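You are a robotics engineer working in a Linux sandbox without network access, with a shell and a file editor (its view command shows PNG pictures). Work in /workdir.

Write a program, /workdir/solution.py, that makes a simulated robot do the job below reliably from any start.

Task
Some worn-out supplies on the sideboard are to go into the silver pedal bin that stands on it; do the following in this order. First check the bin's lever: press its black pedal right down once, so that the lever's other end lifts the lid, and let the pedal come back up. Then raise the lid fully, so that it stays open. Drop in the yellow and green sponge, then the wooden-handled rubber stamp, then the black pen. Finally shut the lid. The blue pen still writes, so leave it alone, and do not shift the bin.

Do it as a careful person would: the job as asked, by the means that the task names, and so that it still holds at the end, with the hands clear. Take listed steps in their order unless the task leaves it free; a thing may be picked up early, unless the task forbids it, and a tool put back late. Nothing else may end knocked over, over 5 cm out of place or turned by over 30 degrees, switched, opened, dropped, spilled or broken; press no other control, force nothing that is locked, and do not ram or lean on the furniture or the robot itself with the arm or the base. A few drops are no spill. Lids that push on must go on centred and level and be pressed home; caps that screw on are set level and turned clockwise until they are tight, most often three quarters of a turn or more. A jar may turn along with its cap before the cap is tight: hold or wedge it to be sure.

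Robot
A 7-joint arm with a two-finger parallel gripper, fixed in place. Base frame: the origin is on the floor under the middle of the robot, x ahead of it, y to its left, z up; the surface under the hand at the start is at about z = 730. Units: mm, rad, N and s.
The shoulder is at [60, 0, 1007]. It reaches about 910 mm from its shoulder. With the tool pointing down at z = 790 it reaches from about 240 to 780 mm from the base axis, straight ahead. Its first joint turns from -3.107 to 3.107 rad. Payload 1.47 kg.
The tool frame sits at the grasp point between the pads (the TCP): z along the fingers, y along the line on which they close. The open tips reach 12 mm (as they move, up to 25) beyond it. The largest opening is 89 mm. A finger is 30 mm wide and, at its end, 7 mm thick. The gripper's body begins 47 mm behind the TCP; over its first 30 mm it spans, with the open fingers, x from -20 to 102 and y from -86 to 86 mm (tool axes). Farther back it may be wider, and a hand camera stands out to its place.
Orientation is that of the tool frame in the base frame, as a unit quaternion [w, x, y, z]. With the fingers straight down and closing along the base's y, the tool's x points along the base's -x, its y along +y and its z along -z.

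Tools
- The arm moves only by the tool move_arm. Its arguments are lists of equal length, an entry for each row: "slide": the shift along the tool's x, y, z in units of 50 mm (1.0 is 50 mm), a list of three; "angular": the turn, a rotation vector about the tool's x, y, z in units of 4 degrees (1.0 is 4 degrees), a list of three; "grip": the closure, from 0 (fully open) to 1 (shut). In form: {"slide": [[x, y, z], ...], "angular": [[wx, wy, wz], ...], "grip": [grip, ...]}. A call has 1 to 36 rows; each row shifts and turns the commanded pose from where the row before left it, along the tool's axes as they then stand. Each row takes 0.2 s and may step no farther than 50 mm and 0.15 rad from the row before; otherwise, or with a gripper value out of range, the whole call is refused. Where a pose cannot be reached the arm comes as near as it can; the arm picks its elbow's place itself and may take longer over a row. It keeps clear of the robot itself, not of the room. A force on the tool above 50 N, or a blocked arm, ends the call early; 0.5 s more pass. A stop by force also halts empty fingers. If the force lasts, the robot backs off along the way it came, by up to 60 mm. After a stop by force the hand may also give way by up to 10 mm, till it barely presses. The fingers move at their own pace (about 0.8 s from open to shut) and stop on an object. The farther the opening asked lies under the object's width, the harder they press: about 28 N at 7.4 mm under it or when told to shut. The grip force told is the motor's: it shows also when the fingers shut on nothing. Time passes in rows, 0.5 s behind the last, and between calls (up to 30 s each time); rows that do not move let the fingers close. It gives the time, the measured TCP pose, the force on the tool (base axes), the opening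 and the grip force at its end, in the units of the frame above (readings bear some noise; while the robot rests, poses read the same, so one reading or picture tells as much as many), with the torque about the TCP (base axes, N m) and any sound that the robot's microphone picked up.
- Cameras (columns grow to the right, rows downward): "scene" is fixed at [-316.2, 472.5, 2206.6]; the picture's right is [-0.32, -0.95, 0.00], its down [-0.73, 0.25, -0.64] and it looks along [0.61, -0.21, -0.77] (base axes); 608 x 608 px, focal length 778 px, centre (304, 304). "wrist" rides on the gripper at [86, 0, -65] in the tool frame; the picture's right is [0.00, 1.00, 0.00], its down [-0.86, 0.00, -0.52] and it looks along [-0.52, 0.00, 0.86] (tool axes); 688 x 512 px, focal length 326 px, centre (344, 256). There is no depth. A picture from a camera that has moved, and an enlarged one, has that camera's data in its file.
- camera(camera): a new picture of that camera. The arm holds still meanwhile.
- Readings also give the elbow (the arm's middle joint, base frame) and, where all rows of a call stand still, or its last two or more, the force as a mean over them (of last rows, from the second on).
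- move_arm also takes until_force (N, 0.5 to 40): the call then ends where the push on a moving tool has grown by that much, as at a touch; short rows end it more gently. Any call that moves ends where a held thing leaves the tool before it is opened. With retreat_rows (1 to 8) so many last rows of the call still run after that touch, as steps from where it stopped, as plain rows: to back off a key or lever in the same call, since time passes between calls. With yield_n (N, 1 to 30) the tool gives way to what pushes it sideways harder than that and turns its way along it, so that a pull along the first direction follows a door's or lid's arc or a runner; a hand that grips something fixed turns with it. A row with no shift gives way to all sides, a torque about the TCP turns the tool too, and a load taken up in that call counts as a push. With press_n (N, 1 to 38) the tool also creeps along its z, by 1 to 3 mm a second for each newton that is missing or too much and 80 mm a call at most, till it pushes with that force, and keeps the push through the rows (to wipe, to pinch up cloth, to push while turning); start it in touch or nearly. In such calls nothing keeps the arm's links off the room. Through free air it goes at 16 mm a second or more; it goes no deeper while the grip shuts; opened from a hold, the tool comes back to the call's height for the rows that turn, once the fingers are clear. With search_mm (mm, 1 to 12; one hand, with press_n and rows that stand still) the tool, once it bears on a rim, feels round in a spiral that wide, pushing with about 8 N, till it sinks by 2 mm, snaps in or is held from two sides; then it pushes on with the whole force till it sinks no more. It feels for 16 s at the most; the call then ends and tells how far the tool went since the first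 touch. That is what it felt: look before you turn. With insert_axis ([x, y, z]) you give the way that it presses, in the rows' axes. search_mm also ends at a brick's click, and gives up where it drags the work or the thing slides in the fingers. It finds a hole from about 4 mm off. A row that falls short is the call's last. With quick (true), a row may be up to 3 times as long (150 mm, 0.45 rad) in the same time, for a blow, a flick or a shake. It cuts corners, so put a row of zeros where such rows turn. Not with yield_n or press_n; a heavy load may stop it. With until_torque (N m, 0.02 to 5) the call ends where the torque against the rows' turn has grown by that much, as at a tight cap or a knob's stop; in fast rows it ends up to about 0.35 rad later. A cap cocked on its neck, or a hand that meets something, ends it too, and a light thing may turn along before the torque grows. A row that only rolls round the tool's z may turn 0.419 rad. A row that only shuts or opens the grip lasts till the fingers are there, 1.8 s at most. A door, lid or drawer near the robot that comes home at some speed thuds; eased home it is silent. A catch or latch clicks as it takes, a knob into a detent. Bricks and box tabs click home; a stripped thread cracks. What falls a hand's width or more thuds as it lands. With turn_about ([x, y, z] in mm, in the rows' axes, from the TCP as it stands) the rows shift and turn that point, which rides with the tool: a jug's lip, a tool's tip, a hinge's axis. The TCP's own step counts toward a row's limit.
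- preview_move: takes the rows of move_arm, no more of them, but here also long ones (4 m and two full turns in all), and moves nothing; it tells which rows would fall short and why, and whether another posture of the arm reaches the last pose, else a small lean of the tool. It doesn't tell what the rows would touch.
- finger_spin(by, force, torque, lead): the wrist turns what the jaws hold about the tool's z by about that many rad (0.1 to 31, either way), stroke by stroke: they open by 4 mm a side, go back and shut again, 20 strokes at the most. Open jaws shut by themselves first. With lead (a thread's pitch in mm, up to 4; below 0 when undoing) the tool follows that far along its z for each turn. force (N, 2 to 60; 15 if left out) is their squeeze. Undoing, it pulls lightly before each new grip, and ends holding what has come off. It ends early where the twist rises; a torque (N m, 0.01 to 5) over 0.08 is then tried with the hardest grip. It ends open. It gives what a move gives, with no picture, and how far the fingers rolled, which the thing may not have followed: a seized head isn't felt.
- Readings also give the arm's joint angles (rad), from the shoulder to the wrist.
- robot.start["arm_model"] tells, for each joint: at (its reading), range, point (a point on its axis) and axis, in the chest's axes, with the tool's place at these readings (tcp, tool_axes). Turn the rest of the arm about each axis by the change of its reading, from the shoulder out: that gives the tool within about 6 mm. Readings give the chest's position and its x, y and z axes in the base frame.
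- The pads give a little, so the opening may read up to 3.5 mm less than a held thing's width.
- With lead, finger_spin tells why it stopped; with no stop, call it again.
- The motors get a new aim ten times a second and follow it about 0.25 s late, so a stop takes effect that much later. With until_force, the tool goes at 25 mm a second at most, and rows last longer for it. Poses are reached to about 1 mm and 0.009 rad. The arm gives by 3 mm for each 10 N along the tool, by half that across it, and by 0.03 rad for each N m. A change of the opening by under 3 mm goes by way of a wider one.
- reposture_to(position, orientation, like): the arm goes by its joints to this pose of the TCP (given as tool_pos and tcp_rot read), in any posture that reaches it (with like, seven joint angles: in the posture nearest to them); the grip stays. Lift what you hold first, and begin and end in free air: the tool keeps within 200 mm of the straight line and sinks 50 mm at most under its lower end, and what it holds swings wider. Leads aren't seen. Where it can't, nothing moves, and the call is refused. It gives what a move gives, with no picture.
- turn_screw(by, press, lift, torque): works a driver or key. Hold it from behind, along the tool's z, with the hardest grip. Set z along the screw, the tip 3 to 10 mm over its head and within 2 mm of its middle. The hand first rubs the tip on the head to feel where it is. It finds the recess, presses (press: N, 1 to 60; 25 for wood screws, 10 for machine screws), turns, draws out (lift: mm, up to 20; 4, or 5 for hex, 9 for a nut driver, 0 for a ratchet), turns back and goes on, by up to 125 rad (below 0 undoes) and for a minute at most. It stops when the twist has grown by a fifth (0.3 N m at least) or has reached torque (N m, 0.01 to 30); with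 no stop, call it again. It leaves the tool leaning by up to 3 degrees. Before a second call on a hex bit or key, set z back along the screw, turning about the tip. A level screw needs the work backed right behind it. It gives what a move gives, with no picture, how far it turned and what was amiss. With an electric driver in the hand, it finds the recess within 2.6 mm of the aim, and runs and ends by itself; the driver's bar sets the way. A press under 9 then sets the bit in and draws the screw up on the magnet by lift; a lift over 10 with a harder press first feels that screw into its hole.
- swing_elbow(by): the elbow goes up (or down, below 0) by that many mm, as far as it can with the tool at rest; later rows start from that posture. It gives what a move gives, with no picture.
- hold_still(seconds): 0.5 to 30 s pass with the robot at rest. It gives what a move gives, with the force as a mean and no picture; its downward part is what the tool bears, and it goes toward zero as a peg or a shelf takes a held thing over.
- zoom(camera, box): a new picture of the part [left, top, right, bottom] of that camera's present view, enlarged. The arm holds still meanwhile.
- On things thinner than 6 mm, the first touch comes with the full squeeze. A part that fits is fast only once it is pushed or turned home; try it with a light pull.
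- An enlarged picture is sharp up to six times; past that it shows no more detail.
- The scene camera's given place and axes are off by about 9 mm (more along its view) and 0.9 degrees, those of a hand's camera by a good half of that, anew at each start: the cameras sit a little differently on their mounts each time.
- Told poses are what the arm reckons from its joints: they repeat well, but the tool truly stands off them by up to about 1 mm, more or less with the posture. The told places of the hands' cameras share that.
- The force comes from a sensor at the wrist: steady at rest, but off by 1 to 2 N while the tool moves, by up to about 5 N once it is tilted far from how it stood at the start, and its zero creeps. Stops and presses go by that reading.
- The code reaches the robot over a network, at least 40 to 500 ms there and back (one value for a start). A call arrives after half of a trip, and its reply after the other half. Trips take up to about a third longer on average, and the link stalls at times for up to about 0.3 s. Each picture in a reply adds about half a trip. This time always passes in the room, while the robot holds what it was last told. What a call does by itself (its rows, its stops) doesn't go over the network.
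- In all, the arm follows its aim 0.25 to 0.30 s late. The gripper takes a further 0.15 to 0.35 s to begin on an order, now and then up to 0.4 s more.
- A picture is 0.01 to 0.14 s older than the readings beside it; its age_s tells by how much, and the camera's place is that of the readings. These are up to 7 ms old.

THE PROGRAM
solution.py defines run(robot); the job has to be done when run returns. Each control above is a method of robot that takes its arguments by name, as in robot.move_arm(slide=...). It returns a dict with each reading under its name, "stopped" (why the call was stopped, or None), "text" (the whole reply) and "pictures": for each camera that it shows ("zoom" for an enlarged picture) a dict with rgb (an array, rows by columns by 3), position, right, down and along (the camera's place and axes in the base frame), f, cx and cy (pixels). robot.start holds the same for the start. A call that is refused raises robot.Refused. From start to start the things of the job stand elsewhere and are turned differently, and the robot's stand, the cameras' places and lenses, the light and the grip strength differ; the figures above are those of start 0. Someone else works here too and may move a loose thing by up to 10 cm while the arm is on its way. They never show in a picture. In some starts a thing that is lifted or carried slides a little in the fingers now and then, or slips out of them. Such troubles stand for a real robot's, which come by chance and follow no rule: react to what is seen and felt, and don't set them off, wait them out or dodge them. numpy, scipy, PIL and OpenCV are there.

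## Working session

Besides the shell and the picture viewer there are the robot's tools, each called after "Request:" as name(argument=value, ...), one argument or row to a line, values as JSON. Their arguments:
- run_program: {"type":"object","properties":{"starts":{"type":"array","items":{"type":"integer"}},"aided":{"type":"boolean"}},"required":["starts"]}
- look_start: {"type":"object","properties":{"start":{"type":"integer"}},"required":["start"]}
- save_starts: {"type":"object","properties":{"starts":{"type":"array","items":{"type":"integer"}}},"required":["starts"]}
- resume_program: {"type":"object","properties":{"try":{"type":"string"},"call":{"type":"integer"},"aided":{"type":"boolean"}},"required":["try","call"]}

Start 0 reads:
time_s: 0.0
tool_pos: [327.1, 3.8, 1229.5]
tcp_rot: [0.0, 0.0, 1.0, 0.0]
contact_force: [0.0, 0.0, 0.0]
wrist_torque: [0.0, 0.0, 0.0]
width: 88.7
grasp_force: 0.0
joint angles: [1.353, -0.81, -0.559, 1.71, -0.464, 2.11, -2.447]
elbow: [48.1, -183.0, 1241.0]
chest position: [0.2, 0.0, 1007.1]
chest axes: [[1.0, 0.0, 0.0], [0.0, 1.0, 0.0], [0.0, 0.0, 1.0]]
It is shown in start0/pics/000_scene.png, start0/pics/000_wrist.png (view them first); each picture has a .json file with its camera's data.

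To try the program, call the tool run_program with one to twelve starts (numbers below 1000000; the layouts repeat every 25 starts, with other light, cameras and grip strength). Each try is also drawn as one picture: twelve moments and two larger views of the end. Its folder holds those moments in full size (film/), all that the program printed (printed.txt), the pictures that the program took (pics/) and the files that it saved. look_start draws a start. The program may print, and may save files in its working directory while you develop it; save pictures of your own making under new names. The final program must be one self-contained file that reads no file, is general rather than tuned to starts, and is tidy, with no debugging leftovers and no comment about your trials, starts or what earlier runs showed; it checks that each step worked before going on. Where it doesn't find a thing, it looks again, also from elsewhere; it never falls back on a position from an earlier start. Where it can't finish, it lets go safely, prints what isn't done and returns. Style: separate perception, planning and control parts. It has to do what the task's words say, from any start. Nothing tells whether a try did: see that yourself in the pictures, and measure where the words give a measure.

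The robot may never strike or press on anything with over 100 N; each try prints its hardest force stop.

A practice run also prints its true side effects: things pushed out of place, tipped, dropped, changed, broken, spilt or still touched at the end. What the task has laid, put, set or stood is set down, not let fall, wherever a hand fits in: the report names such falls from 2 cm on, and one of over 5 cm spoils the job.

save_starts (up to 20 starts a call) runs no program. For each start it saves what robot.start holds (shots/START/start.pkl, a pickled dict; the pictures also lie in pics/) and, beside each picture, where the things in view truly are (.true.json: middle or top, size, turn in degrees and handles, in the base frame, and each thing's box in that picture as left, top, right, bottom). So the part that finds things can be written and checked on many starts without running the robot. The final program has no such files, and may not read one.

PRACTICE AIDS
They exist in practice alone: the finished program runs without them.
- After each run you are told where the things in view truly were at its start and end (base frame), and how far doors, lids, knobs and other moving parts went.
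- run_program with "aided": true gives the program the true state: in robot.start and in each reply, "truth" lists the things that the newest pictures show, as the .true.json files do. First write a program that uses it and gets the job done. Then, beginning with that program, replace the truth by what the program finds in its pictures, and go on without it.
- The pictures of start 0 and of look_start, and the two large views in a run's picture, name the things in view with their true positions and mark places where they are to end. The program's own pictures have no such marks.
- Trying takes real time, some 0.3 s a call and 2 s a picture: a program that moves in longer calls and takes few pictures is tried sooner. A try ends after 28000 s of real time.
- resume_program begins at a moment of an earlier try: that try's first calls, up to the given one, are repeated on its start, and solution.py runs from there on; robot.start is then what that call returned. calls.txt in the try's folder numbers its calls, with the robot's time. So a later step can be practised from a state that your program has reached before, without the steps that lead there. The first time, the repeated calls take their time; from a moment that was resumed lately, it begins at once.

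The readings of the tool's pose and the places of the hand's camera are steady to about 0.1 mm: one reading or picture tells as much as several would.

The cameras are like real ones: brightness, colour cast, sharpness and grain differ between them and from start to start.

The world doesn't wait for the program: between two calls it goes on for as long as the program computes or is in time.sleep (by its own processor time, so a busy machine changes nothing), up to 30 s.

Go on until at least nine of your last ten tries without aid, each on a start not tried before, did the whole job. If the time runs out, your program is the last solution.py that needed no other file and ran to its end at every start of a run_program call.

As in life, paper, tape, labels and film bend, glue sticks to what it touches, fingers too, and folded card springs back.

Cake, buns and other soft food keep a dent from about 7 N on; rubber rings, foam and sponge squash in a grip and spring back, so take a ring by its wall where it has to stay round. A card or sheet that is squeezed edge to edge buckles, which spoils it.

```bash
cd /workdir; ls -laR . | head -50; cat start0/pics/*.json; nproc; free -g; python3 -c "import cv2, numpy, scipy; print(cv2.__version__, numpy.__version__, scipy.__version__)"; python3 --version; pip list 2>/dev/null
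```

```text
.:
total 16
drwxr-xr-x  4 agent agent 4096 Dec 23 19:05 .
drwxr-xr-x 22 root  root  4096 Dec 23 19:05 ..
drwxr-xr-x  2 agent agent 4096 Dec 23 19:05 pics
drwxr-xr-x  3 agent agent 4096 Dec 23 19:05 start0

./pics:
total 8
drwxr-xr-x 2 agent agent 4096 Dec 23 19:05 .
drwxr-xr-x 4 agent agent 4096 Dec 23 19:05 ..

./start0:
total 12
drwxr-xr-x 3 agent agent 4096 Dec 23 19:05 .
drwxr-xr-x 4 agent agent 4096 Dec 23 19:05 ..
drwxr-xr-x 2 agent agent 4096 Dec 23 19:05 pics

./start0/pics:
total 828
drwxr-xr-x 2 agent agent   4096 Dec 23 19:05 .
drwxr-xr-x 3 agent agent   4096 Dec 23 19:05 ..
-rw-r--r-- 1 agent agent    197 Jan  1  1970 000_scene.json
-rw-r--r-- 1 agent agent 474770 Jan  1  1970 000_scene.png
-rw-r--r-- 1 agent agent    193 Jan  1  1970 000_wrist.json
-rw-r--r-- 1 agent agent 354286 Jan  1  1970 000_wrist.png
{"position": [-316.2, 472.5, 2206.6], "right": [-0.3203, -0.9473, 0.0], "down": [-0.7268, 0.2458, -0.6413], "along": [0.6076, -0.2055, -0.7672], "f": 778.4, "cx": 304.0, "cy": 304.0, "age_s": 0.09}{"position": [239.6, 3.9, 1294.5], "right": [-0.0009, 1.0, -0.0025], "down": [0.8565, 0.0021, 0.5161], "along": [0.5161, -0.0017, -0.8565], "f": 326.0, "cx": 344.0, "cy": 256.0, "age_s": 0.031}2
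               total        used        free      shared  buff/cache   available
Mem:               3           0           3           0           0           3
Swap:              0           0           0
4.12.0 2.3.5 1.16.1
Python 3.13.15
```

View /workdir/start0/pics/000_scene.png

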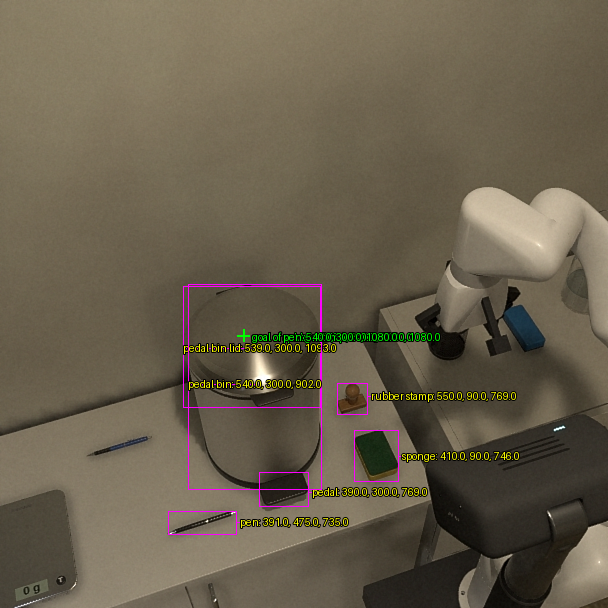

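View /workdir/start0/pics/000_wrist.png

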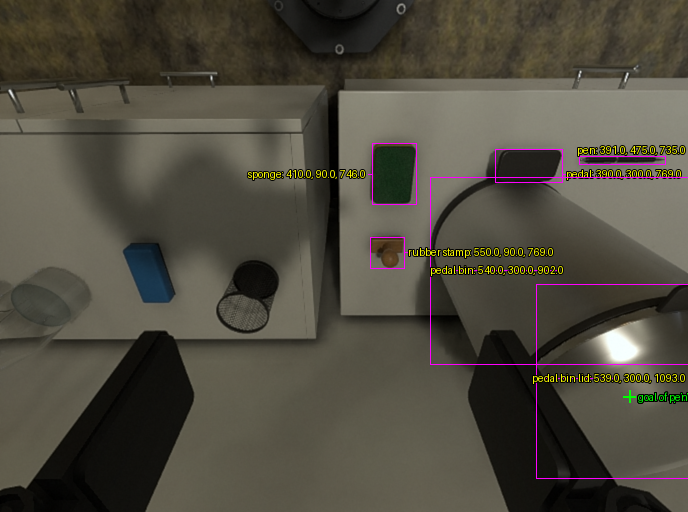

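Request:
save_starts(
  starts=[0,1,2,3,4,5,6,7,8,9,10,11,12,13,14,15,16,17,18,19],
)

```text
shots/0: start.pkl, pics/000_scene.true.json, pics/000_wrist.true.json
shots/1: start.pkl, pics/000_scene.true.json, pics/000_wrist.true.json
shots/2: start.pkl, pics/000_scene.true.json, pics/000_wrist.true.json
shots/3: start.pkl, pics/000_scene.true.json, pics/000_wrist.true.json
shots/4: start.pkl, pics/000_scene.true.json, pics/000_wrist.true.json
shots/5: start.pkl, pics/000_scene.true.json, pics/000_wrist.true.json
shots/6: start.pkl, pics/000_scene.true.json, pics/000_wrist.true.json
shots/7: start.pkl, pics/000_scene.true.json, pics/000_wrist.true.json
shots/8: start.pkl, pics/000_scene.true.json, pics/000_wrist.true.json
shots/9: start.pkl, pics/000_scene.true.json, pics/000_wrist.true.json
shots/10: start.pkl, pics/000_scene.true.json, pics/000_wrist.true.json
shots/11: start.pkl, pics/000_scene.true.json, pics/000_wrist.true.json
shots/12: start.pkl, pics/000_scene.true.json, pics/000_wrist.true.json
shots/13: start.pkl, pics/000_scene.true.json, pics/000_wrist.true.json
shots/14: start.pkl, pics/000_scene.true.json, pics/000_wrist.true.json
shots/15: start.pkl, pics/000_scene.true.json, pics/000_wrist.true.json
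shots/16: start.pkl, pics/000_scene.true.json, pics/000_wrist.true.json
shots/17: start.pkl, pics/000_scene.true.json, pics/000_wrist.true.json
shots/18: start.pkl, pics/000_scene.true.json, pics/000_wrist.true.json
shots/19: start.pkl, pics/000_scene.true.json, pics/000_wrist.true.json
```

```bash
cd /workdir; ls -R shots/0; cat shots/0/pics/*.true.json; python3 -c "
import pickle
d=pickle.load(open('shots/0/start.pkl','rb'))
for k,v in d.items():
    if k=='pictures':
        for c,p in v.items(): print(c,{a:(b if a!='rgb' else b.shape) for a,b in p.items()})
    else: print(k,repr(v))
"
```

```text
shots/0:
pics
start.pkl

shots/0/pics:
000_scene.json
000_scene.png
000_scene.true.json
000_wrist.json
000_wrist.png
000_wrist.true.json
{"time_s": 0.0, "things": [{"name": "pedal", "centre": [390.0, 300.0, 769.0], "handles": [[387.0, 300.0, 774.0]], "moves": "turns", "axis": [0.0, -1.0, 0.0], "pivot": [635.0, 300.0, 766.0], "now": -0.0, "shut_open": [0.0, 6.0], "box": [259, 472, 308, 506]}, {"name": "pedal bin lid", "centre": [539.0, 300.0, 1093.0], "handles": [[403.0, 300.0, 1081.0]], "moves": "turns", "axis": [0.0, 1.0, 0.0], "pivot": [665.0, 300.0, 1079.0], "now": -0.0, "shut_open": [0.0, 94.0], "box": [183, 286, 320, 407]}, {"name": "sponge", "centre": [410.0, 90.0, 746.0], "corners": [[365.0, 120.0, 759.0], [365.0, 60.0, 733.0], [455.0, 60.0, 733.0], [455.0, 120.0, 733.0]], "top_z": 762.0, "box": [354, 430, 398, 481]}, {"name": "pedal bin", "centre": [540.0, 300.0, 902.0], "size": [250.0, 250.0, 345.0], "yaw": -90.0, "tilt": 0, "foot_top_z": [730.0, 1075.0], "box": [188, 284, 321, 489]}, {"name": "rubber stamp", "centre": [550.0, 90.0, 769.0], "size": [62.0, 32.0, 78.0], "yaw": 90.0, "tilt": 0, "foot_top_z": [730.0, 808.0], "handles": [[550.0, 90.0, 791.0]], "box":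 [337, 383, 367, 414]}, {"name": "pen", "centre": [391.0, 475.0, 735.0], "size": [142.0, 12.0, 10.0], "yaw": 90.0, "tilt": 0, "foot_top_z": [730.0, 740.0], "box": [168, 511, 236, 534]}]}{"time_s": 0.0, "things": [{"name": "pedal", "centre": [390.0, 300.0, 769.0], "handles": [[387.0, 300.0, 774.0]], "moves": "turns", "axis": [0.0, -1.0, 0.0], "pivot": [635.0, 300.0, 766.0], "now": -0.0, "shut_open": [0.0, 6.0], "box": [495, 149, 562, 182]}, {"name": "pedal bin lid", "centre": [539.0, 300.0, 1093.0], "handles": [[403.0, 300.0, 1081.0]], "moves": "turns", "axis": [0.0, 1.0, 0.0], "pivot": [665.0, 300.0, 1079.0], "now": -0.0, "shut_open": [0.0, 94.0], "box": [536, 284, 688, 478]}, {"name": "sponge", "centre": [410.0, 90.0, 746.0], "corners": [[365.0, 120.0, 759.0], [365.0, 60.0, 733.0], [455.0, 60.0, 733.0], [455.0, 120.0, 733.0]], "top_z": 762.0, "box": [372, 143, 416, 204]}, {"name": "pedal bin", "centre": [540.0, 300.0, 902.0], "size": [250.0, 250.0, 345.0], "yaw": -90.0, "tilt": 0, "foot_top_z": [730.0, 1075.0], "box": [430, 177, 688, 364]}, {"name": "rubber stamp", "centre": [550.0, 90.0, 769.0], "size": [62.0, 32.0, 78.0], "yaw": 90.0, "tilt": 0, "foot_top_z": [730.0, 808.0], "handles": [[550.0, 90.0, 791.0]], "box": [370, 237, 404, 268]}, {"name": "pen", "centre": [391.0, 475.0, 735.0], "size": [142.0, 12.0, 10.0], "yaw": 90.0, "tilt": 0, "foot_top_z": [730.0, 740.0], "box": [579, 156, 665, 164]}]}stopped None
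text 'time_s: 0.0\ntool_pos: [327.1, 3.8, 1229.5]\ntcp_rot: [0.0, 0.0, 1.0, 0.0]\ncontact_force: [0.0, 0.0, 0.0]\nwrist_torque: [0.0, 0.0, 0.0]\nwidth: 88.7\ngrasp_force: 0.0\njoint angles: [1.353, -0.81, -0.559, 1.71, -0.464, 2.11, -2.447]\nelbow: [48.1, -183.0, 1241.0]\nchest position: [0.2, 0.0, 1007.1]\nchest axes: [[1.0, 0.0, 0.0], [0.0, 1.0, 0.0], [0.0, 0.0, 1.0]]'
time_s 0.0
tool_pos [327.1, 3.8, 1229.5]
tcp_rot [0.0, 0.0, 1.0, 0.0]
contact_force [0.0, 0.0, 0.0]
wrist_torque [0.0, 0.0, 0.0]
width 88.7
grasp_force 0.0
joint angles [1.353, -0.81, -0.559, 1.71, -0.464, 2.11, -2.447]
elbow [48.1, -183.0, 1241.0]
chest position [0.2, 0.0, 1007.1]
chest axes [[1.0, 0.0, 0.0], [0.0, 1.0, 0.0], [0.0, 0.0, 1.0]]
scene {'position': array([-316.2,  472.5, 2206.6]), 'right': array([-0.3203, -0.9473,  0.    ]), 'down': array([-0.7268,  0.2458, -0.6413]), 'along': array([ 0.6076, -0.2055, -0.7672]), 'f': 778.4, 'cx': 304.0, 'cy': 304.0, 'age_s': 0.09, 'rgb': (608, 608, 3)}
wrist {'position': array([ 239.6,    3.9, 1294.5]), 'right': array([-9.0e-04,  1.0e+00, -2.5e-03]), 'down': array([0.8565, 0.0021, 0.5161]), 'along': array([ 0.5161, -0.0017, -0.8565]), 'f': 326.0, 'cx': 344.0, 'cy': 256.0, 'age_s': 0.031, 'rgb': (512, 688, 3)}
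arm_model {'at': [1.35193, -0.81036, -0.55851, 1.71025, -0.46373, 2.1094, -2.4473], 'range': [[-3.05433, 3.05433], [-2.02458, 2.05949], [-3.05433, 3.05433], [-0.05236, 3.15905], [-3.05433, 3.05433], [-1.65806, 3.10669], [-3.05433, 3.05433]], 'point': [[60.0, 0.0, 0.0], [60.0, 0.0, 0.0], [13.9, -207.2, 201.9], [47.7, -183.3, 234.2], [268.6, -44.5, 469.3], [268.6, -44.5, 469.3], [327.0, 4.0, 372.3]], 'axis': [[0.0, 0.0, 1.0], [-0.9761, 0.2172, 0.0], [-0.1574, -0.7073, 0.6892], [-0.7484, 0.5407, 0.384], [0.6599, 0.5493, 0.5126], [-0.6398, 0.7686, 0.0], [-0.0003, -0.0003, -1.0]], 'slides': [False, False, False, False, False, False, False], 'tcp': [326.9, 4.0, 222.5], 'tool_axes': [[-1.0, 0.0001, 0.0003], [0.0001, 1.0, -0.0003], [-0.0003, -0.0003, -1.0]]}
```

```bash
cd /workdir; cat > show.py <<'E'
import pickle, json, sys, numpy as np, cv2
def load(s): return pickle.load(open(f'shots/{s}/start.pkl','rb'))
def truth(s):
    t={}
    for c in ('scene','wrist'):
        for th in json.load(open(f'shots/{s}/pics/000_{c}.true.json'))['things']: t.setdefault(th['name'],th)
    return t
if __name__=='__main__':
    for s in range(20):
        d=load(s); t=truth(s)
        print(s, d['tool_pos'], d['tcp_rot'], d['chest position'], d['joint angles'], d['scene']['position'] if 'scene' in d else d['pictures']['scene']['position'])
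        for n,th in sorted(t.items()):
            print('   ',n,{k:v for k,v in th.items() if k not in('name','box','moves','tilt','now')})
E
python3 show.py; python3 -c "
from show import *
d=load(0); print(d.keys())"
```

```text
0 [327.1, 3.8, 1229.5] [0.0, 0.0, 1.0, 0.0] [0.2, 0.0, 1007.1] [1.353, -0.81, -0.559, 1.71, -0.464, 2.11, -2.447] [-316.2  472.5 2206.6]
    pedal {'centre': [390.0, 300.0, 769.0], 'handles': [[387.0, 300.0, 774.0]], 'axis': [0.0, -1.0, 0.0], 'pivot': [635.0, 300.0, 766.0], 'shut_open': [0.0, 6.0]}
    pedal bin {'centre': [540.0, 300.0, 902.0], 'size': [250.0, 250.0, 345.0], 'yaw': -90.0, 'foot_top_z': [730.0, 1075.0]}
    pedal bin lid {'centre': [539.0, 300.0, 1093.0], 'handles': [[403.0, 300.0, 1081.0]], 'axis': [0.0, 1.0, 0.0], 'pivot': [665.0, 300.0, 1079.0], 'shut_open': [0.0, 94.0]}
    pen {'centre': [391.0, 475.0, 735.0], 'size': [142.0, 12.0, 10.0], 'yaw': 90.0, 'foot_top_z': [730.0, 740.0]}
    rubber stamp {'centre': [550.0, 90.0, 769.0], 'size': [62.0, 32.0, 78.0], 'yaw': 90.0, 'foot_top_z': [730.0, 808.0], 'handles': [[550.0, 90.0, 791.0]]}
    sponge {'centre': [410.0, 90.0, 746.0], 'corners': [[365.0, 120.0, 759.0], [365.0, 60.0, 733.0], [455.0, 60.0, 733.0], [455.0, 120.0, 733.0]], 'top_z': 762.0}
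1 [325.6, -27.5, 1229.7] [0.001, -0.001, 1.0, -0.001] [-0.0, -0.1, 1007.1] [1.477, -0.923, -0.567, 1.686, -0.565, 2.211, -2.396] [-1.0000e+00  5.2910e+02  1.9215e+03]
    pedal {'centre': [440.0, 250.0, 769.0], 'handles': [[437.0, 250.0, 774.0]], 'axis': [0.0, -1.0, 0.0], 'pivot': [685.0, 250.0, 766.0], 'shut_open': [0.0, 6.0]}
    pedal bin {'centre': [590.0, 250.0, 902.0], 'size': [250.0, 250.0, 345.0], 'yaw': -90.0, 'foot_top_z': [730.0, 1075.0]}
    pedal bin lid {'centre': [589.0, 250.0, 1093.0], 'handles': [[453.0, 250.0, 1081.0]], 'axis': [0.0, 1.0, 0.0], 'pivot': [715.0, 250.0, 1079.0], 'shut_open': [0.0, 94.0]}
    pen {'centre': [441.0, 425.0, 735.0], 'size': [142.0, 12.0, 10.0], 'yaw': 90.0, 'foot_top_z': [730.0, 740.0]}
    rubber stamp {'centre': [600.0, 40.0, 769.0], 'size': [62.0, 32.0, 78.0], 'yaw': 90.0, 'foot_top_z': [730.0, 808.0], 'handles': [[600.0, 40.0, 791.0]]}
    sponge {'centre': [460.0, 40.0, 746.0], 'corners': [[415.0, 70.0, 759.0], [415.0, 10.0, 733.0], [505.0, 10.0, 733.0], [505.0, 70.0, 733.0]], 'top_z': 762.0}
2 [327.1, 4.6, 1229.3] [0.0, -0.001, 1.0, 0.0] [-0.0, -0.0, 1006.9] [1.353, -0.81, -0.559, 1.71, -0.464, 2.108, -2.449] [ -94.   709.7 1822.3]
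    pedal {'centre': [390.0, 300.0, 769.0], 'handles': [[387.0, 300.0, 774.0]], 'axis': [0.0, -1.0, 0.0], 'pivot': [635.0, 300.0, 766.0], 'shut_open': [0.0, 6.0]}
    pedal bin {'centre': [540.0, 300.0, 902.0], 'size': [250.0, 250.0, 345.0], 'yaw': -90.0, 'foot_top_z': [730.0, 1075.0]}
    pedal bin lid {'centre': [539.0, 300.0, 1093.0], 'handles': [[403.0, 300.0, 1081.0]], 'axis': [0.0, 1.0, 0.0], 'pivot': [665.0, 300.0, 1079.0], 'shut_open': [0.0, 94.0]}
    pen {'centre': [391.0, 475.0, 735.0], 'size': [142.0, 12.0, 10.0], 'yaw': 90.0, 'foot_top_z': [730.0, 740.0]}
    rubber stamp {'centre': [550.0, 90.0, 769.0], 'size': [62.0, 32.0, 78.0], 'yaw': 90.0, 'foot_top_z': [730.0, 808.0], 'handles': [[550.0, 90.0, 791.0]]}
    sponge {'centre': [410.0, 90.0, 746.0], 'corners': [[365.0, 120.0, 759.0], [365.0, 60.0, 733.0], [455.0, 60.0, 733.0], [455.0, 120.0, 733.0]], 'top_z': 762.0}
3 [327.0, 4.8, 1229.8] [0.001, -0.001, 1.0, 0.001] [-0.1, -0.1, 1007.0] [1.353, -0.81, -0.559, 1.71, -0.463, 2.108, -2.447] [-515.5  875.9 1822.7]
    pedal {'centre': [390.0, 300.0, 769.0], 'handles': [[387.0, 300.0, 774.0]], 'axis': [0.0, -1.0, 0.0], 'pivot': [635.0, 300.0, 766.0], 'shut_open': [0.0, 6.0]}
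    pedal bin {'centre': [540.0, 300.0, 902.0], 'size': [250.0, 250.0, 345.0], 'yaw': -90.0, 'foot_top_z': [730.0, 1075.0]}
    pedal bin lid {'centre': [539.0, 300.0, 1093.0], 'handles': [[403.0, 300.0, 1081.0]], 'axis': [0.0, 1.0, 0.0], 'pivot': [665.0, 300.0, 1079.0], 'shut_open': [0.0, 94.0]}
    pen {'centre': [391.0, 475.0, 735.0], 'size': [142.0, 12.0, 10.0], 'yaw': 90.0, 'foot_top_z': [730.0, 740.0]}
    rubber stamp {'centre': [550.0, 90.0, 769.0], 'size': [62.0, 32.0, 78.0], 'yaw': 90.0, 'foot_top_z': [730.0, 808.0], 'handles': [[550.0, 90.0, 791.0]]}
    sponge {'centre': [410.0, 90.0, 746.0], 'corners': [[365.0, 120.0, 759.0], [365.0, 60.0, 733.0], [455.0, 60.0, 733.0], [455.0, 120.0, 733.0]], 'top_z': 762.0}
4 [326.0, 26.4, 1229.3] [0.0, 0.001, 1.0, -0.001] [-0.1, -0.1, 1007.1] [1.365, -0.778, -0.548, 1.716, -0.435, 2.086, -2.41] [ 593.   647.1 1923.1]
    pedal {'centre': [629.0, 148.0, 769.0], 'handles': [[627.0, 151.0, 774.0]], 'axis': [-0.71, -0.71, 0.0], 'pivot': [803.0, -25.0, 766.0], 'shut_open': [0.0, 6.0]}
    pedal bin {'centre': [735.0, 42.0, 902.0], 'size': [250.0, 250.0, 345.0], 'yaw': -135.0, 'foot_top_z': [730.0, 1075.0]}
    pedal bin lid {'centre': [735.0, 43.0, 1093.0], 'handles': [[639.0, 139.0, 1081.0]], 'axis': [0.71, 0.71, 0.0], 'pivot': [824.0, -46.0, 1079.0], 'shut_open': [0.0, 94.0]}
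    pen {'centre': [754.0, 271.0, 735.0], 'size': [142.0, 12.0, 10.0], 'yaw': 45.0, 'foot_top_z': [730.0, 740.0]}
    rubber stamp {'centre': [594.0, -113.0, 769.0], 'size': [62.0, 32.0, 78.0], 'yaw': 45.0, 'foot_top_z': [730.0, 808.0], 'handles': [[594.0, -113.0, 791.0]]}
    sponge {'centre': [495.0, -14.0, 746.0], 'corners': [[484.0, 39.0, 759.0], [442.0, -4.0, 733.0], [506.0, -67.0, 733.0], [548.0, -25.0, 733.0]], 'top_z': 762.0}
5 [327.4, 3.7, 1229.8] [0.001, 0.001, 1.0, -0.002] [-0.0, 0.1, 1007.0] [1.351, -0.81, -0.557, 1.71, -0.466, 2.11, -2.447] [-265.4  735.6 1618. ]
    pedal {'centre': [390.0, 300.0, 769.0], 'handles': [[387.0, 300.0, 774.0]], 'axis': [0.0, -1.0, 0.0], 'pivot': [635.0, 300.0, 766.0], 'shut_open': [0.0, 6.0]}
    pedal bin {'centre': [540.0, 300.0, 902.0], 'size': [250.0, 250.0, 345.0], 'yaw': -90.0, 'foot_top_z': [730.0, 1075.0]}
    pedal bin lid {'centre': [539.0, 300.0, 1093.0], 'handles': [[403.0, 300.0, 1081.0]], 'axis': [0.0, 1.0, 0.0], 'pivot': [665.0, 300.0, 1079.0], 'shut_open': [0.0, 94.0]}
    pen {'centre': [391.0, 475.0, 735.0], 'size': [142.0, 12.0, 10.0], 'yaw': 90.0, 'foot_top_z': [730.0, 740.0]}
    rubber stamp {'centre': [550.0, 90.0, 769.0], 'size': [62.0, 32.0, 78.0], 'yaw': 90.0, 'foot_top_z': [730.0, 808.0], 'handles': [[550.0, 90.0, 791.0]]}
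    sponge {'centre': [410.0, 90.0, 746.0], 'corners': [[365.0, 120.0, 759.0], [365.0, 60.0, 733.0], [455.0, 60.0, 733.0], [455.0, 120.0, 733.0]], 'top_z': 762.0}
6 [421.2, 96.3, 1229.5] [0.0, 0.0, 1.0, 0.0] [0.1, 0.1, 1006.9] [1.443, -0.375, -0.834, 1.477, -0.291, 1.908, -2.597] [-119.4 -612.2 2090.7]
    pedal {'centre': [559.0, -64.0, 769.0], 'handles': [[556.0, -62.0, 774.0]], 'axis': [-0.71, -0.71, 0.0], 'pivot': [732.0, -237.0, 766.0], 'shut_open': [0.0, 6.0]}
    pedal bin {'centre': [665.0, -170.0, 902.0], 'size': [250.0, 250.0, 345.0], 'yaw': -135.0, 'foot_top_z': [730.0, 1075.0]}
    pedal bin lid {'centre': [664.0, -169.0, 1093.0], 'handles': [[568.0, -73.0, 1081.0]], 'axis': [0.71, 0.71, 0.0], 'pivot': [753.0, -258.0, 1079.0], 'shut_open': [0.0, 94.0]}
    pen {'centre': [683.0, 59.0, 735.0], 'size': [142.0, 12.0, 10.0], 'yaw': 45.0, 'foot_top_z': [730.0, 740.0]}
    rubber stamp {'centre': [523.0, -325.0, 769.0], 'size': [62.0, 32.0, 78.0], 'yaw': 45.0, 'foot_top_z': [730.0, 808.0], 'handles': [[523.0, -325.0, 791.0]]}
    sponge {'centre': [424.0, -226.0, 746.0], 'corners': [[414.0, -173.0, 759.0], [371.0, -216.0, 733.0], [435.0, -279.0, 733.0], [477.0, -237.0, 733.0]], 'top_z': 762.0}
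7 [327.1, 4.1, 1228.8] [-0.001, 0.001, 1.0, -0.001] [-0.1, -0.0, 1007.0] [1.353, -0.81, -0.56, 1.712, -0.464, 2.108, -2.445] [-265.   668.2 1677.8]
    pedal {'centre': [390.0, 300.0, 769.0], 'handles': [[387.0, 300.0, 774.0]], 'axis': [0.0, -1.0, 0.0], 'pivot': [635.0, 300.0, 766.0], 'shut_open': [0.0, 6.0]}
    pedal bin {'centre': [540.0, 300.0, 902.0], 'size': [250.0, 250.0, 345.0], 'yaw': -90.0, 'foot_top_z': [730.0, 1075.0]}
    pedal bin lid {'centre': [539.0, 300.0, 1093.0], 'handles': [[403.0, 300.0, 1081.0]], 'axis': [0.0, 1.0, 0.0], 'pivot': [665.0, 300.0, 1079.0], 'shut_open': [0.0, 94.0]}
    pen {'centre': [391.0, 475.0, 735.0], 'size': [142.0, 12.0, 10.0], 'yaw': 90.0, 'foot_top_z': [730.0, 740.0]}
    rubber stamp {'centre': [550.0, 90.0, 769.0], 'size': [62.0, 32.0, 78.0], 'yaw': 90.0, 'foot_top_z': [730.0, 808.0], 'handles': [[550.0, 90.0, 791.0]]}
    sponge {'centre': [410.0, 90.0, 746.0], 'corners': [[365.0, 120.0, 759.0], [365.0, 60.0, 733.0], [455.0, 60.0, 733.0], [455.0, 120.0, 733.0]], 'top_z': 762.0}
8 [327.1, 3.8, 1229.3] [-0.001, 0.002, 1.0, -0.001] [0.0, 0.2, 1007.2] [1.351, -0.81, -0.559, 1.71, -0.464, 2.11, -2.445] [-147.6  493.1 1883.1]
    pedal {'centre': [390.0, 300.0, 769.0], 'handles': [[387.0, 300.0, 774.0]], 'axis': [0.0, -1.0, 0.0], 'pivot': [635.0, 300.0, 766.0], 'shut_open': [0.0, 6.0]}
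    pedal bin {'centre': [540.0, 300.0, 902.0], 'size': [250.0, 250.0, 345.0], 'yaw': -90.0, 'foot_top_z': [730.0, 1075.0]}
    pedal bin lid {'centre': [539.0, 300.0, 1093.0], 'handles': [[403.0, 300.0, 1081.0]], 'axis': [0.0, 1.0, 0.0], 'pivot': [665.0, 300.0, 1079.0], 'shut_open': [0.0, 94.0]}
    pen {'centre': [391.0, 475.0, 735.0], 'size': [142.0, 12.0, 10.0], 'yaw': 90.0, 'foot_top_z': [730.0, 740.0]}
    rubber stamp {'centre': [550.0, 90.0, 769.0], 'size': [62.0, 32.0, 78.0], 'yaw': 90.0, 'foot_top_z': [730.0, 808.0], 'handles': [[550.0, 90.0, 791.0]]}
    sponge {'centre': [410.0, 90.0, 746.0], 'corners': [[365.0, 120.0, 759.0], [365.0, 60.0, 733.0], [455.0, 60.0, 733.0], [455.0, 120.0, 733.0]], 'top_z': 762.0}
9 [327.2, 4.2, 1229.5] [0.0, 0.0, 1.0, 0.0] [-0.1, -0.1, 1007.1] [1.353, -0.81, -0.559, 1.71, -0.464, 2.108, -2.447] [-107.   688.3 1825.8]
    pedal {'centre': [390.0, 300.0, 769.0], 'handles': [[387.0, 300.0, 774.0]], 'axis': [0.0, -1.0, 0.0], 'pivot': [635.0, 300.0, 766.0], 'shut_open': [0.0, 6.0]}
    pedal bin {'centre': [540.0, 300.0, 902.0], 'size': [250.0, 250.0, 345.0], 'yaw': -90.0, 'foot_top_z': [730.0, 1075.0]}
    pedal bin lid {'centre': [539.0, 300.0, 1093.0], 'handles': [[403.0, 300.0, 1081.0]], 'axis': [0.0, 1.0, 0.0], 'pivot': [665.0, 300.0, 1079.0], 'shut_open': [0.0, 94.0]}
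    pen {'centre': [391.0, 475.0, 735.0], 'size': [142.0, 12.0, 10.0], 'yaw': 90.0, 'foot_top_z': [730.0, 740.0]}
    rubber stamp {'centre': [550.0, 90.0, 769.0], 'size': [62.0, 32.0, 78.0], 'yaw': 90.0, 'foot_top_z': [730.0, 808.0], 'handles': [[550.0, 90.0, 791.0]]}
    sponge {'centre': [410.0, 90.0, 746.0], 'corners': [[365.0, 120.0, 759.0], [365.0, 60.0, 733.0], [455.0, 60.0, 733.0], [455.0, 120.0, 733.0]], 'top_z': 762.0}
10 [327.0, 4.1, 1229.4] [0.0, 0.0, 1.0, 0.0] [-0.2, 0.0, 1007.2] [1.351, -0.81, -0.559, 1.71, -0.464, 2.108, -2.447] [-319.6  779.8 2094.9]
    pedal {'centre': [390.0, 300.0, 769.0], 'handles': [[387.0, 300.0, 774.0]], 'axis': [0.0, -1.0, 0.0], 'pivot': [635.0, 300.0, 766.0], 'shut_open': [0.0, 6.0]}
    pedal bin {'centre': [540.0, 300.0, 902.0], 'size': [250.0, 250.0, 345.0], 'yaw': -90.0, 'foot_top_z': [730.0, 1075.0]}
    pedal bin lid {'centre': [539.0, 300.0, 1093.0], 'handles': [[403.0, 300.0, 1081.0]], 'axis': [0.0, 1.0, 0.0], 'pivot': [665.0, 300.0, 1079.0], 'shut_open': [0.0, 94.0]}
    pen {'centre': [391.0, 475.0, 735.0], 'size': [142.0, 12.0, 10.0], 'yaw': 90.0, 'foot_top_z': [730.0, 740.0]}
    rubber stamp {'centre': [550.0, 90.0, 769.0], 'size': [62.0, 32.0, 78.0], 'yaw': 90.0, 'foot_top_z': [730.0, 808.0], 'handles': [[550.0, 90.0, 791.0]]}
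    sponge {'centre': [410.0, 90.0, 746.0], 'corners': [[365.0, 120.0, 759.0], [365.0, 60.0, 733.0], [455.0, 60.0, 733.0], [455.0, 120.0, 733.0]], 'top_z': 762.0}
11 [326.9, 4.3, 1229.7] [0.0, 0.0, 1.0, 0.0] [-0.0, 0.2, 1007.1] [1.353, -0.81, -0.559, 1.71, -0.464, 2.108, -2.447] [ -61.7  632.4 1889.6]
    pedal {'centre': [390.0, 300.0, 769.0], 'handles': [[387.0, 300.0, 774.0]], 'axis': [0.0, -1.0, 0.0], 'pivot': [635.0, 300.0, 766.0], 'shut_open': [0.0, 6.0]}
    pedal bin {'centre': [540.0, 300.0, 902.0], 'size': [250.0, 250.0, 345.0], 'yaw': -90.0, 'foot_top_z': [730.0, 1075.0]}
    pedal bin lid {'centre': [539.0, 300.0, 1093.0], 'handles': [[403.0, 300.0, 1081.0]], 'axis': [0.0, 1.0, 0.0], 'pivot': [665.0, 300.0, 1079.0], 'shut_open': [0.0, 94.0]}
    pen {'centre': [391.0, 475.0, 735.0], 'size': [142.0, 12.0, 10.0], 'yaw': 90.0, 'foot_top_z': [730.0, 740.0]}
    rubber stamp {'centre': [550.0, 90.0, 769.0], 'size': [62.0, 32.0, 78.0], 'yaw': 90.0, 'foot_top_z': [730.0, 808.0], 'handles': [[550.0, 90.0, 791.0]]}
    sponge {'centre': [410.0, 90.0, 746.0], 'corners': [[365.0, 120.0, 759.0], [365.0, 60.0, 733.0], [455.0, 60.0, 733.0], [455.0, 120.0, 733.0]], 'top_z': 762.0}
12 [326.4, 3.8, 1229.0] [-0.002, 0.0, 1.0, 0.001] [-0.1, 0.2, 1007.0] [1.353, -0.812, -0.56, 1.71, -0.463, 2.112, -2.447] [-114.4  602.3 1866.8]
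    pedal {'centre': [390.0, 300.0, 769.0], 'handles': [[387.0, 300.0, 774.0]], 'axis': [0.0, -1.0, 0.0], 'pivot': [635.0, 300.0, 766.0], 'shut_open': [0.0, 6.0]}
    pedal bin {'centre': [540.0, 300.0, 902.0], 'size': [250.0, 250.0, 345.0], 'yaw': -90.0, 'foot_top_z': [730.0, 1075.0]}
    pedal bin lid {'centre': [539.0, 300.0, 1093.0], 'handles': [[403.0, 300.0, 1081.0]], 'axis': [0.0, 1.0, 0.0], 'pivot': [665.0, 300.0, 1079.0], 'shut_open': [0.0, 94.0]}
    pen {'centre': [391.0, 475.0, 735.0], 'size': [142.0, 12.0, 10.0], 'yaw': 90.0, 'foot_top_z': [730.0, 740.0]}
    rubber stamp {'centre': [550.0, 90.0, 769.0], 'size': [62.0, 32.0, 78.0], 'yaw': 90.0, 'foot_top_z': [730.0, 808.0], 'handles': [[550.0, 90.0, 791.0]]}
    sponge {'centre': [410.0, 90.0, 746.0], 'corners': [[365.0, 120.0, 759.0], [365.0, 60.0, 733.0], [455.0, 60.0, 733.0], [455.0, 120.0, 733.0]], 'top_z': 762.0}
13 [327.6, 3.6, 1229.8] [0.001, 0.002, 1.0, 0.002] [-0.1, -0.1, 1007.1] [1.353, -0.812, -0.559, 1.71, -0.464, 2.107, -2.445] [-337.6  713.2 2114. ]
    pedal {'centre': [390.0, 300.0, 769.0], 'handles': [[387.0, 300.0, 774.0]], 'axis': [0.0, -1.0, 0.0], 'pivot': [635.0, 300.0, 766.0], 'shut_open': [0.0, 6.0]}
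    pedal bin {'centre': [540.0, 300.0, 902.0], 'size': [250.0, 250.0, 345.0], 'yaw': -90.0, 'foot_top_z': [730.0, 1075.0]}
    pedal bin lid {'centre': [539.0, 300.0, 1093.0], 'handles': [[403.0, 300.0, 1081.0]], 'axis': [0.0, 1.0, 0.0], 'pivot': [665.0, 300.0, 1079.0], 'shut_open': [0.0, 94.0]}
    pen {'centre': [391.0, 475.0, 735.0], 'size': [142.0, 12.0, 10.0], 'yaw': 90.0, 'foot_top_z': [730.0, 740.0]}
    rubber stamp {'centre': [550.0, 90.0, 769.0], 'size': [62.0, 32.0, 78.0], 'yaw': 90.0, 'foot_top_z': [730.0, 808.0], 'handles': [[550.0, 90.0, 791.0]]}
    sponge {'centre': [410.0, 90.0, 746.0], 'corners': [[365.0, 120.0, 759.0], [365.0, 60.0, 733.0], [455.0, 60.0, 733.0], [455.0, 120.0, 733.0]], 'top_z': 762.0}
14 [327.5, 3.5, 1229.6] [0.001, 0.001, 1.0, 0.002] [0.1, 0.1, 1007.0] [1.351, -0.813, -0.559, 1.712, -0.464, 2.107, -2.449] [-191.5  813.1 1637.5]
    pedal {'centre': [390.0, 300.0, 769.0], 'handles': [[387.0, 300.0, 774.0]], 'axis': [0.0, -1.0, 0.0], 'pivot': [635.0, 300.0, 766.0], 'shut_open': [0.0, 6.0]}
    pedal bin {'centre': [540.0, 300.0, 902.0], 'size': [250.0, 250.0, 345.0], 'yaw': -90.0, 'foot_top_z': [730.0, 1075.0]}
    pedal bin lid {'centre': [539.0, 300.0, 1093.0], 'handles': [[403.0, 300.0, 1081.0]], 'axis': [0.0, 1.0, 0.0], 'pivot': [665.0, 300.0, 1079.0], 'shut_open': [0.0, 94.0]}
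    pen {'centre': [391.0, 475.0, 735.0], 'size': [142.0, 12.0, 10.0], 'yaw': 90.0, 'foot_top_z': [730.0, 740.0]}
    rubber stamp {'centre': [550.0, 90.0, 769.0], 'size': [62.0, 32.0, 78.0], 'yaw': 90.0, 'foot_top_z': [730.0, 808.0], 'handles': [[550.0, 90.0, 791.0]]}
    sponge {'centre': [410.0, 90.0, 746.0], 'corners': [[365.0, 120.0, 759.0], [365.0, 60.0, 733.0], [455.0, 60.0, 733.0], [455.0, 120.0, 733.0]], 'top_z': 762.0}
15 [325.6, 26.6, 1229.9] [0.0, 0.0, 1.0, 0.001] [0.1, 0.2, 1007.0] [1.365, -0.782, -0.548, 1.716, -0.433, 2.084, -2.41] [ -31.1  984.2 1803.9]
    pedal {'centre': [629.0, 148.0, 769.0], 'handles': [[627.0, 151.0, 774.0]], 'axis': [-0.71, -0.71, 0.0], 'pivot': [803.0, -25.0, 766.0], 'shut_open': [0.0, 6.0]}
    pedal bin {'centre': [735.0, 42.0, 902.0], 'size': [250.0, 250.0, 345.0], 'yaw': -135.0, 'foot_top_z': [730.0, 1075.0]}
    pedal bin lid {'centre': [735.0, 43.0, 1093.0], 'handles': [[639.0, 139.0, 1081.0]], 'axis': [0.71, 0.71, 0.0], 'pivot': [824.0, -46.0, 1079.0], 'shut_open': [0.0, 94.0]}
    pen {'centre': [754.0, 271.0, 735.0], 'size': [142.0, 12.0, 10.0], 'yaw': 45.0, 'foot_top_z': [730.0, 740.0]}
    rubber stamp {'centre': [594.0, -113.0, 769.0], 'size': [62.0, 32.0, 78.0], 'yaw': 45.0, 'foot_top_z': [730.0, 808.0], 'handles': [[594.0, -113.0, 791.0]]}
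    sponge {'centre': [495.0, -14.0, 746.0], 'corners': [[484.0, 39.0, 759.0], [442.0, -4.0, 733.0], [506.0, -67.0, 733.0], [548.0, -25.0, 733.0]], 'top_z': 762.0}
16 [325.1, 26.0, 1229.5] [-0.002, 0.002, 1.0, -0.001] [-0.0, -0.2, 1007.1] [1.365, -0.78, -0.548, 1.714, -0.435, 2.087, -2.407] [ 188.8  552.3 1845.1]
    pedal {'centre': [629.0, 148.0, 769.0], 'handles': [[627.0, 151.0, 774.0]], 'axis': [-0.71, -0.71, 0.0], 'pivot': [803.0, -25.0, 766.0], 'shut_open': [0.0, 6.0]}
    pedal bin {'centre': [735.0, 42.0, 902.0], 'size': [250.0, 250.0, 345.0], 'yaw': -135.0, 'foot_top_z': [730.0, 1075.0]}
    pedal bin lid {'centre': [735.0, 43.0, 1093.0], 'handles': [[639.0, 139.0, 1081.0]], 'axis': [0.71, 0.71, 0.0], 'pivot': [824.0, -46.0, 1079.0], 'shut_open': [0.0, 94.0]}
    pen {'centre': [754.0, 271.0, 735.0], 'size': [142.0, 12.0, 10.0], 'yaw': 45.0, 'foot_top_z': [730.0, 740.0]}
    rubber stamp {'centre': [594.0, -113.0, 769.0], 'size': [62.0, 32.0, 78.0], 'yaw': 45.0, 'foot_top_z': [730.0, 808.0], 'handles': [[594.0, -113.0, 791.0]]}
    sponge {'centre': [495.0, -14.0, 746.0], 'corners': [[484.0, 39.0, 759.0], [442.0, -4.0, 733.0], [506.0, -67.0, 733.0], [548.0, -25.0, 733.0]], 'top_z': 762.0}
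17 [421.3, 96.0, 1229.9] [0.001, 0.0, 1.0, 0.0] [-0.1, -0.0, 1007.0] [1.442, -0.374, -0.834, 1.477, -0.291, 1.908, -2.597] [ -40.3 -704.9 2089.5]
    pedal {'centre': [559.0, -64.0, 769.0], 'handles': [[556.0, -62.0, 774.0]], 'axis': [-0.71, -0.71, 0.0], 'pivot': [732.0, -237.0, 766.0], 'shut_open': [0.0, 6.0]}
    pedal bin {'centre': [665.0, -170.0, 902.0], 'size': [250.0, 250.0, 345.0], 'yaw': -135.0, 'foot_top_z': [730.0, 1075.0]}
    pedal bin lid {'centre': [664.0, -169.0, 1093.0], 'handles': [[568.0, -73.0, 1081.0]], 'axis': [0.71, 0.71, 0.0], 'pivot': [753.0, -258.0, 1079.0], 'shut_open': [0.0, 94.0]}
    pen {'centre': [683.0, 59.0, 735.0], 'size': [142.0, 12.0, 10.0], 'yaw': 45.0, 'foot_top_z': [730.0, 740.0]}
    rubber stamp {'centre': [523.0, -325.0, 769.0], 'size': [62.0, 32.0, 78.0], 'yaw': 45.0, 'foot_top_z': [730.0, 808.0], 'handles': [[523.0, -325.0, 791.0]]}
    sponge {'centre': [424.0, -226.0, 746.0], 'corners': [[414.0, -173.0, 759.0], [371.0, -216.0, 733.0], [435.0, -279.0, 733.0], [477.0, -237.0, 733.0]], 'top_z': 762.0}
18 [327.6, 4.5, 1230.2] [0.001, 0.0, 1.0, 0.001] [-0.0, -0.0, 1006.9] [1.353, -0.81, -0.559, 1.709, -0.464, 2.108, -2.449] [-354.2 1085.2 1806.9]
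    pedal {'centre': [390.0, 300.0, 769.0], 'handles': [[387.0, 300.0, 774.0]], 'axis': [0.0, -1.0, 0.0], 'pivot': [635.0, 300.0, 766.0], 'shut_open': [0.0, 6.0]}
    pedal bin {'centre': [540.0, 300.0, 902.0], 'size': [250.0, 250.0, 345.0], 'yaw': -90.0, 'foot_top_z': [730.0, 1075.0]}
    pedal bin lid {'centre': [539.0, 300.0, 1093.0], 'handles': [[403.0, 300.0, 1081.0]], 'axis': [0.0, 1.0, 0.0], 'pivot': [665.0, 300.0, 1079.0], 'shut_open': [0.0, 94.0]}
    pen {'centre': [391.0, 475.0, 735.0], 'size': [142.0, 12.0, 10.0], 'yaw': 90.0, 'foot_top_z': [730.0, 740.0]}
    rubber stamp {'centre': [550.0, 90.0, 769.0], 'size': [62.0, 32.0, 78.0], 'yaw': 90.0, 'foot_top_z': [730.0, 808.0], 'handles': [[550.0, 90.0, 791.0]]}
    sponge {'centre': [410.0, 90.0, 746.0], 'corners': [[365.0, 120.0, 759.0], [365.0, 60.0, 733.0], [455.0, 60.0, 733.0], [455.0, 120.0, 733.0]], 'top_z': 762.0}
19 [325.3, -27.9, 1229.6] [0.0, 0.0, 1.0, 0.001] [-0.2, 0.1, 1007.1] [1.477, -0.923, -0.569, 1.686, -0.565, 2.211, -2.396] [ 524.1 -444.3 1803.9]
    pedal {'centre': [440.0, 250.0, 769.0], 'handles': [[437.0, 250.0, 774.0]], 'axis': [0.0, -1.0, 0.0], 'pivot': [685.0, 250.0, 766.0], 'shut_open': [0.0, 6.0]}
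    pedal bin {'centre': [590.0, 250.0, 902.0], 'size': [250.0, 250.0, 345.0], 'yaw': -90.0, 'foot_top_z': [730.0, 1075.0]}
    pedal bin lid {'centre': [589.0, 250.0, 1093.0], 'handles': [[453.0, 250.0, 1081.0]], 'axis': [0.0, 1.0, 0.0], 'pivot': [715.0, 250.0, 1079.0], 'shut_open': [0.0, 94.0]}
    pen {'centre': [441.0, 425.0, 735.0], 'size': [142.0, 12.0, 10.0], 'yaw': 90.0, 'foot_top_z': [730.0, 740.0]}
    rubber stamp {'centre': [600.0, 40.0, 769.0], 'size': [62.0, 32.0, 78.0], 'yaw': 90.0, 'foot_top_z': [730.0, 808.0], 'handles': [[600.0, 40.0, 791.0]]}
    sponge {'centre': [460.0, 40.0, 746.0], 'corners': [[415.0, 70.0, 759.0], [415.0, 10.0, 733.0], [505.0, 10.0, 733.0], [505.0, 70.0, 733.0]], 'top_z': 762.0}
dict_keys(['stopped', 'text', 'time_s', 'tool_pos', 'tcp_rot', 'contact_force', 'wrist_torque', 'width', 'grasp_force', 'joint angles', 'elbow', 'chest position', 'chest axes', 'pictures', 'arm_model'])
```

```bash
cd /workdir; mkdir -p my; python3 -c "
from show import *
for g in range(0,20,6):
    ims=[]
    for s in range(g,g+6):
        if s<20:
            im=load(s)['pictures']['scene']['rgb'][:,:,::-1].copy(); cv2.putText(im,str(s),(5,25),0,0.9,(0,255,255),2)
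        else: im=np.zeros((608,608,3),np.uint8)
        ims.append(im)
    cv2.imwrite(f'my/scene_{g}.png',np.vstack([np.hstack(ims[:3]),np.hstack(ims[3:])]))
"
```

```text
(no output)
```

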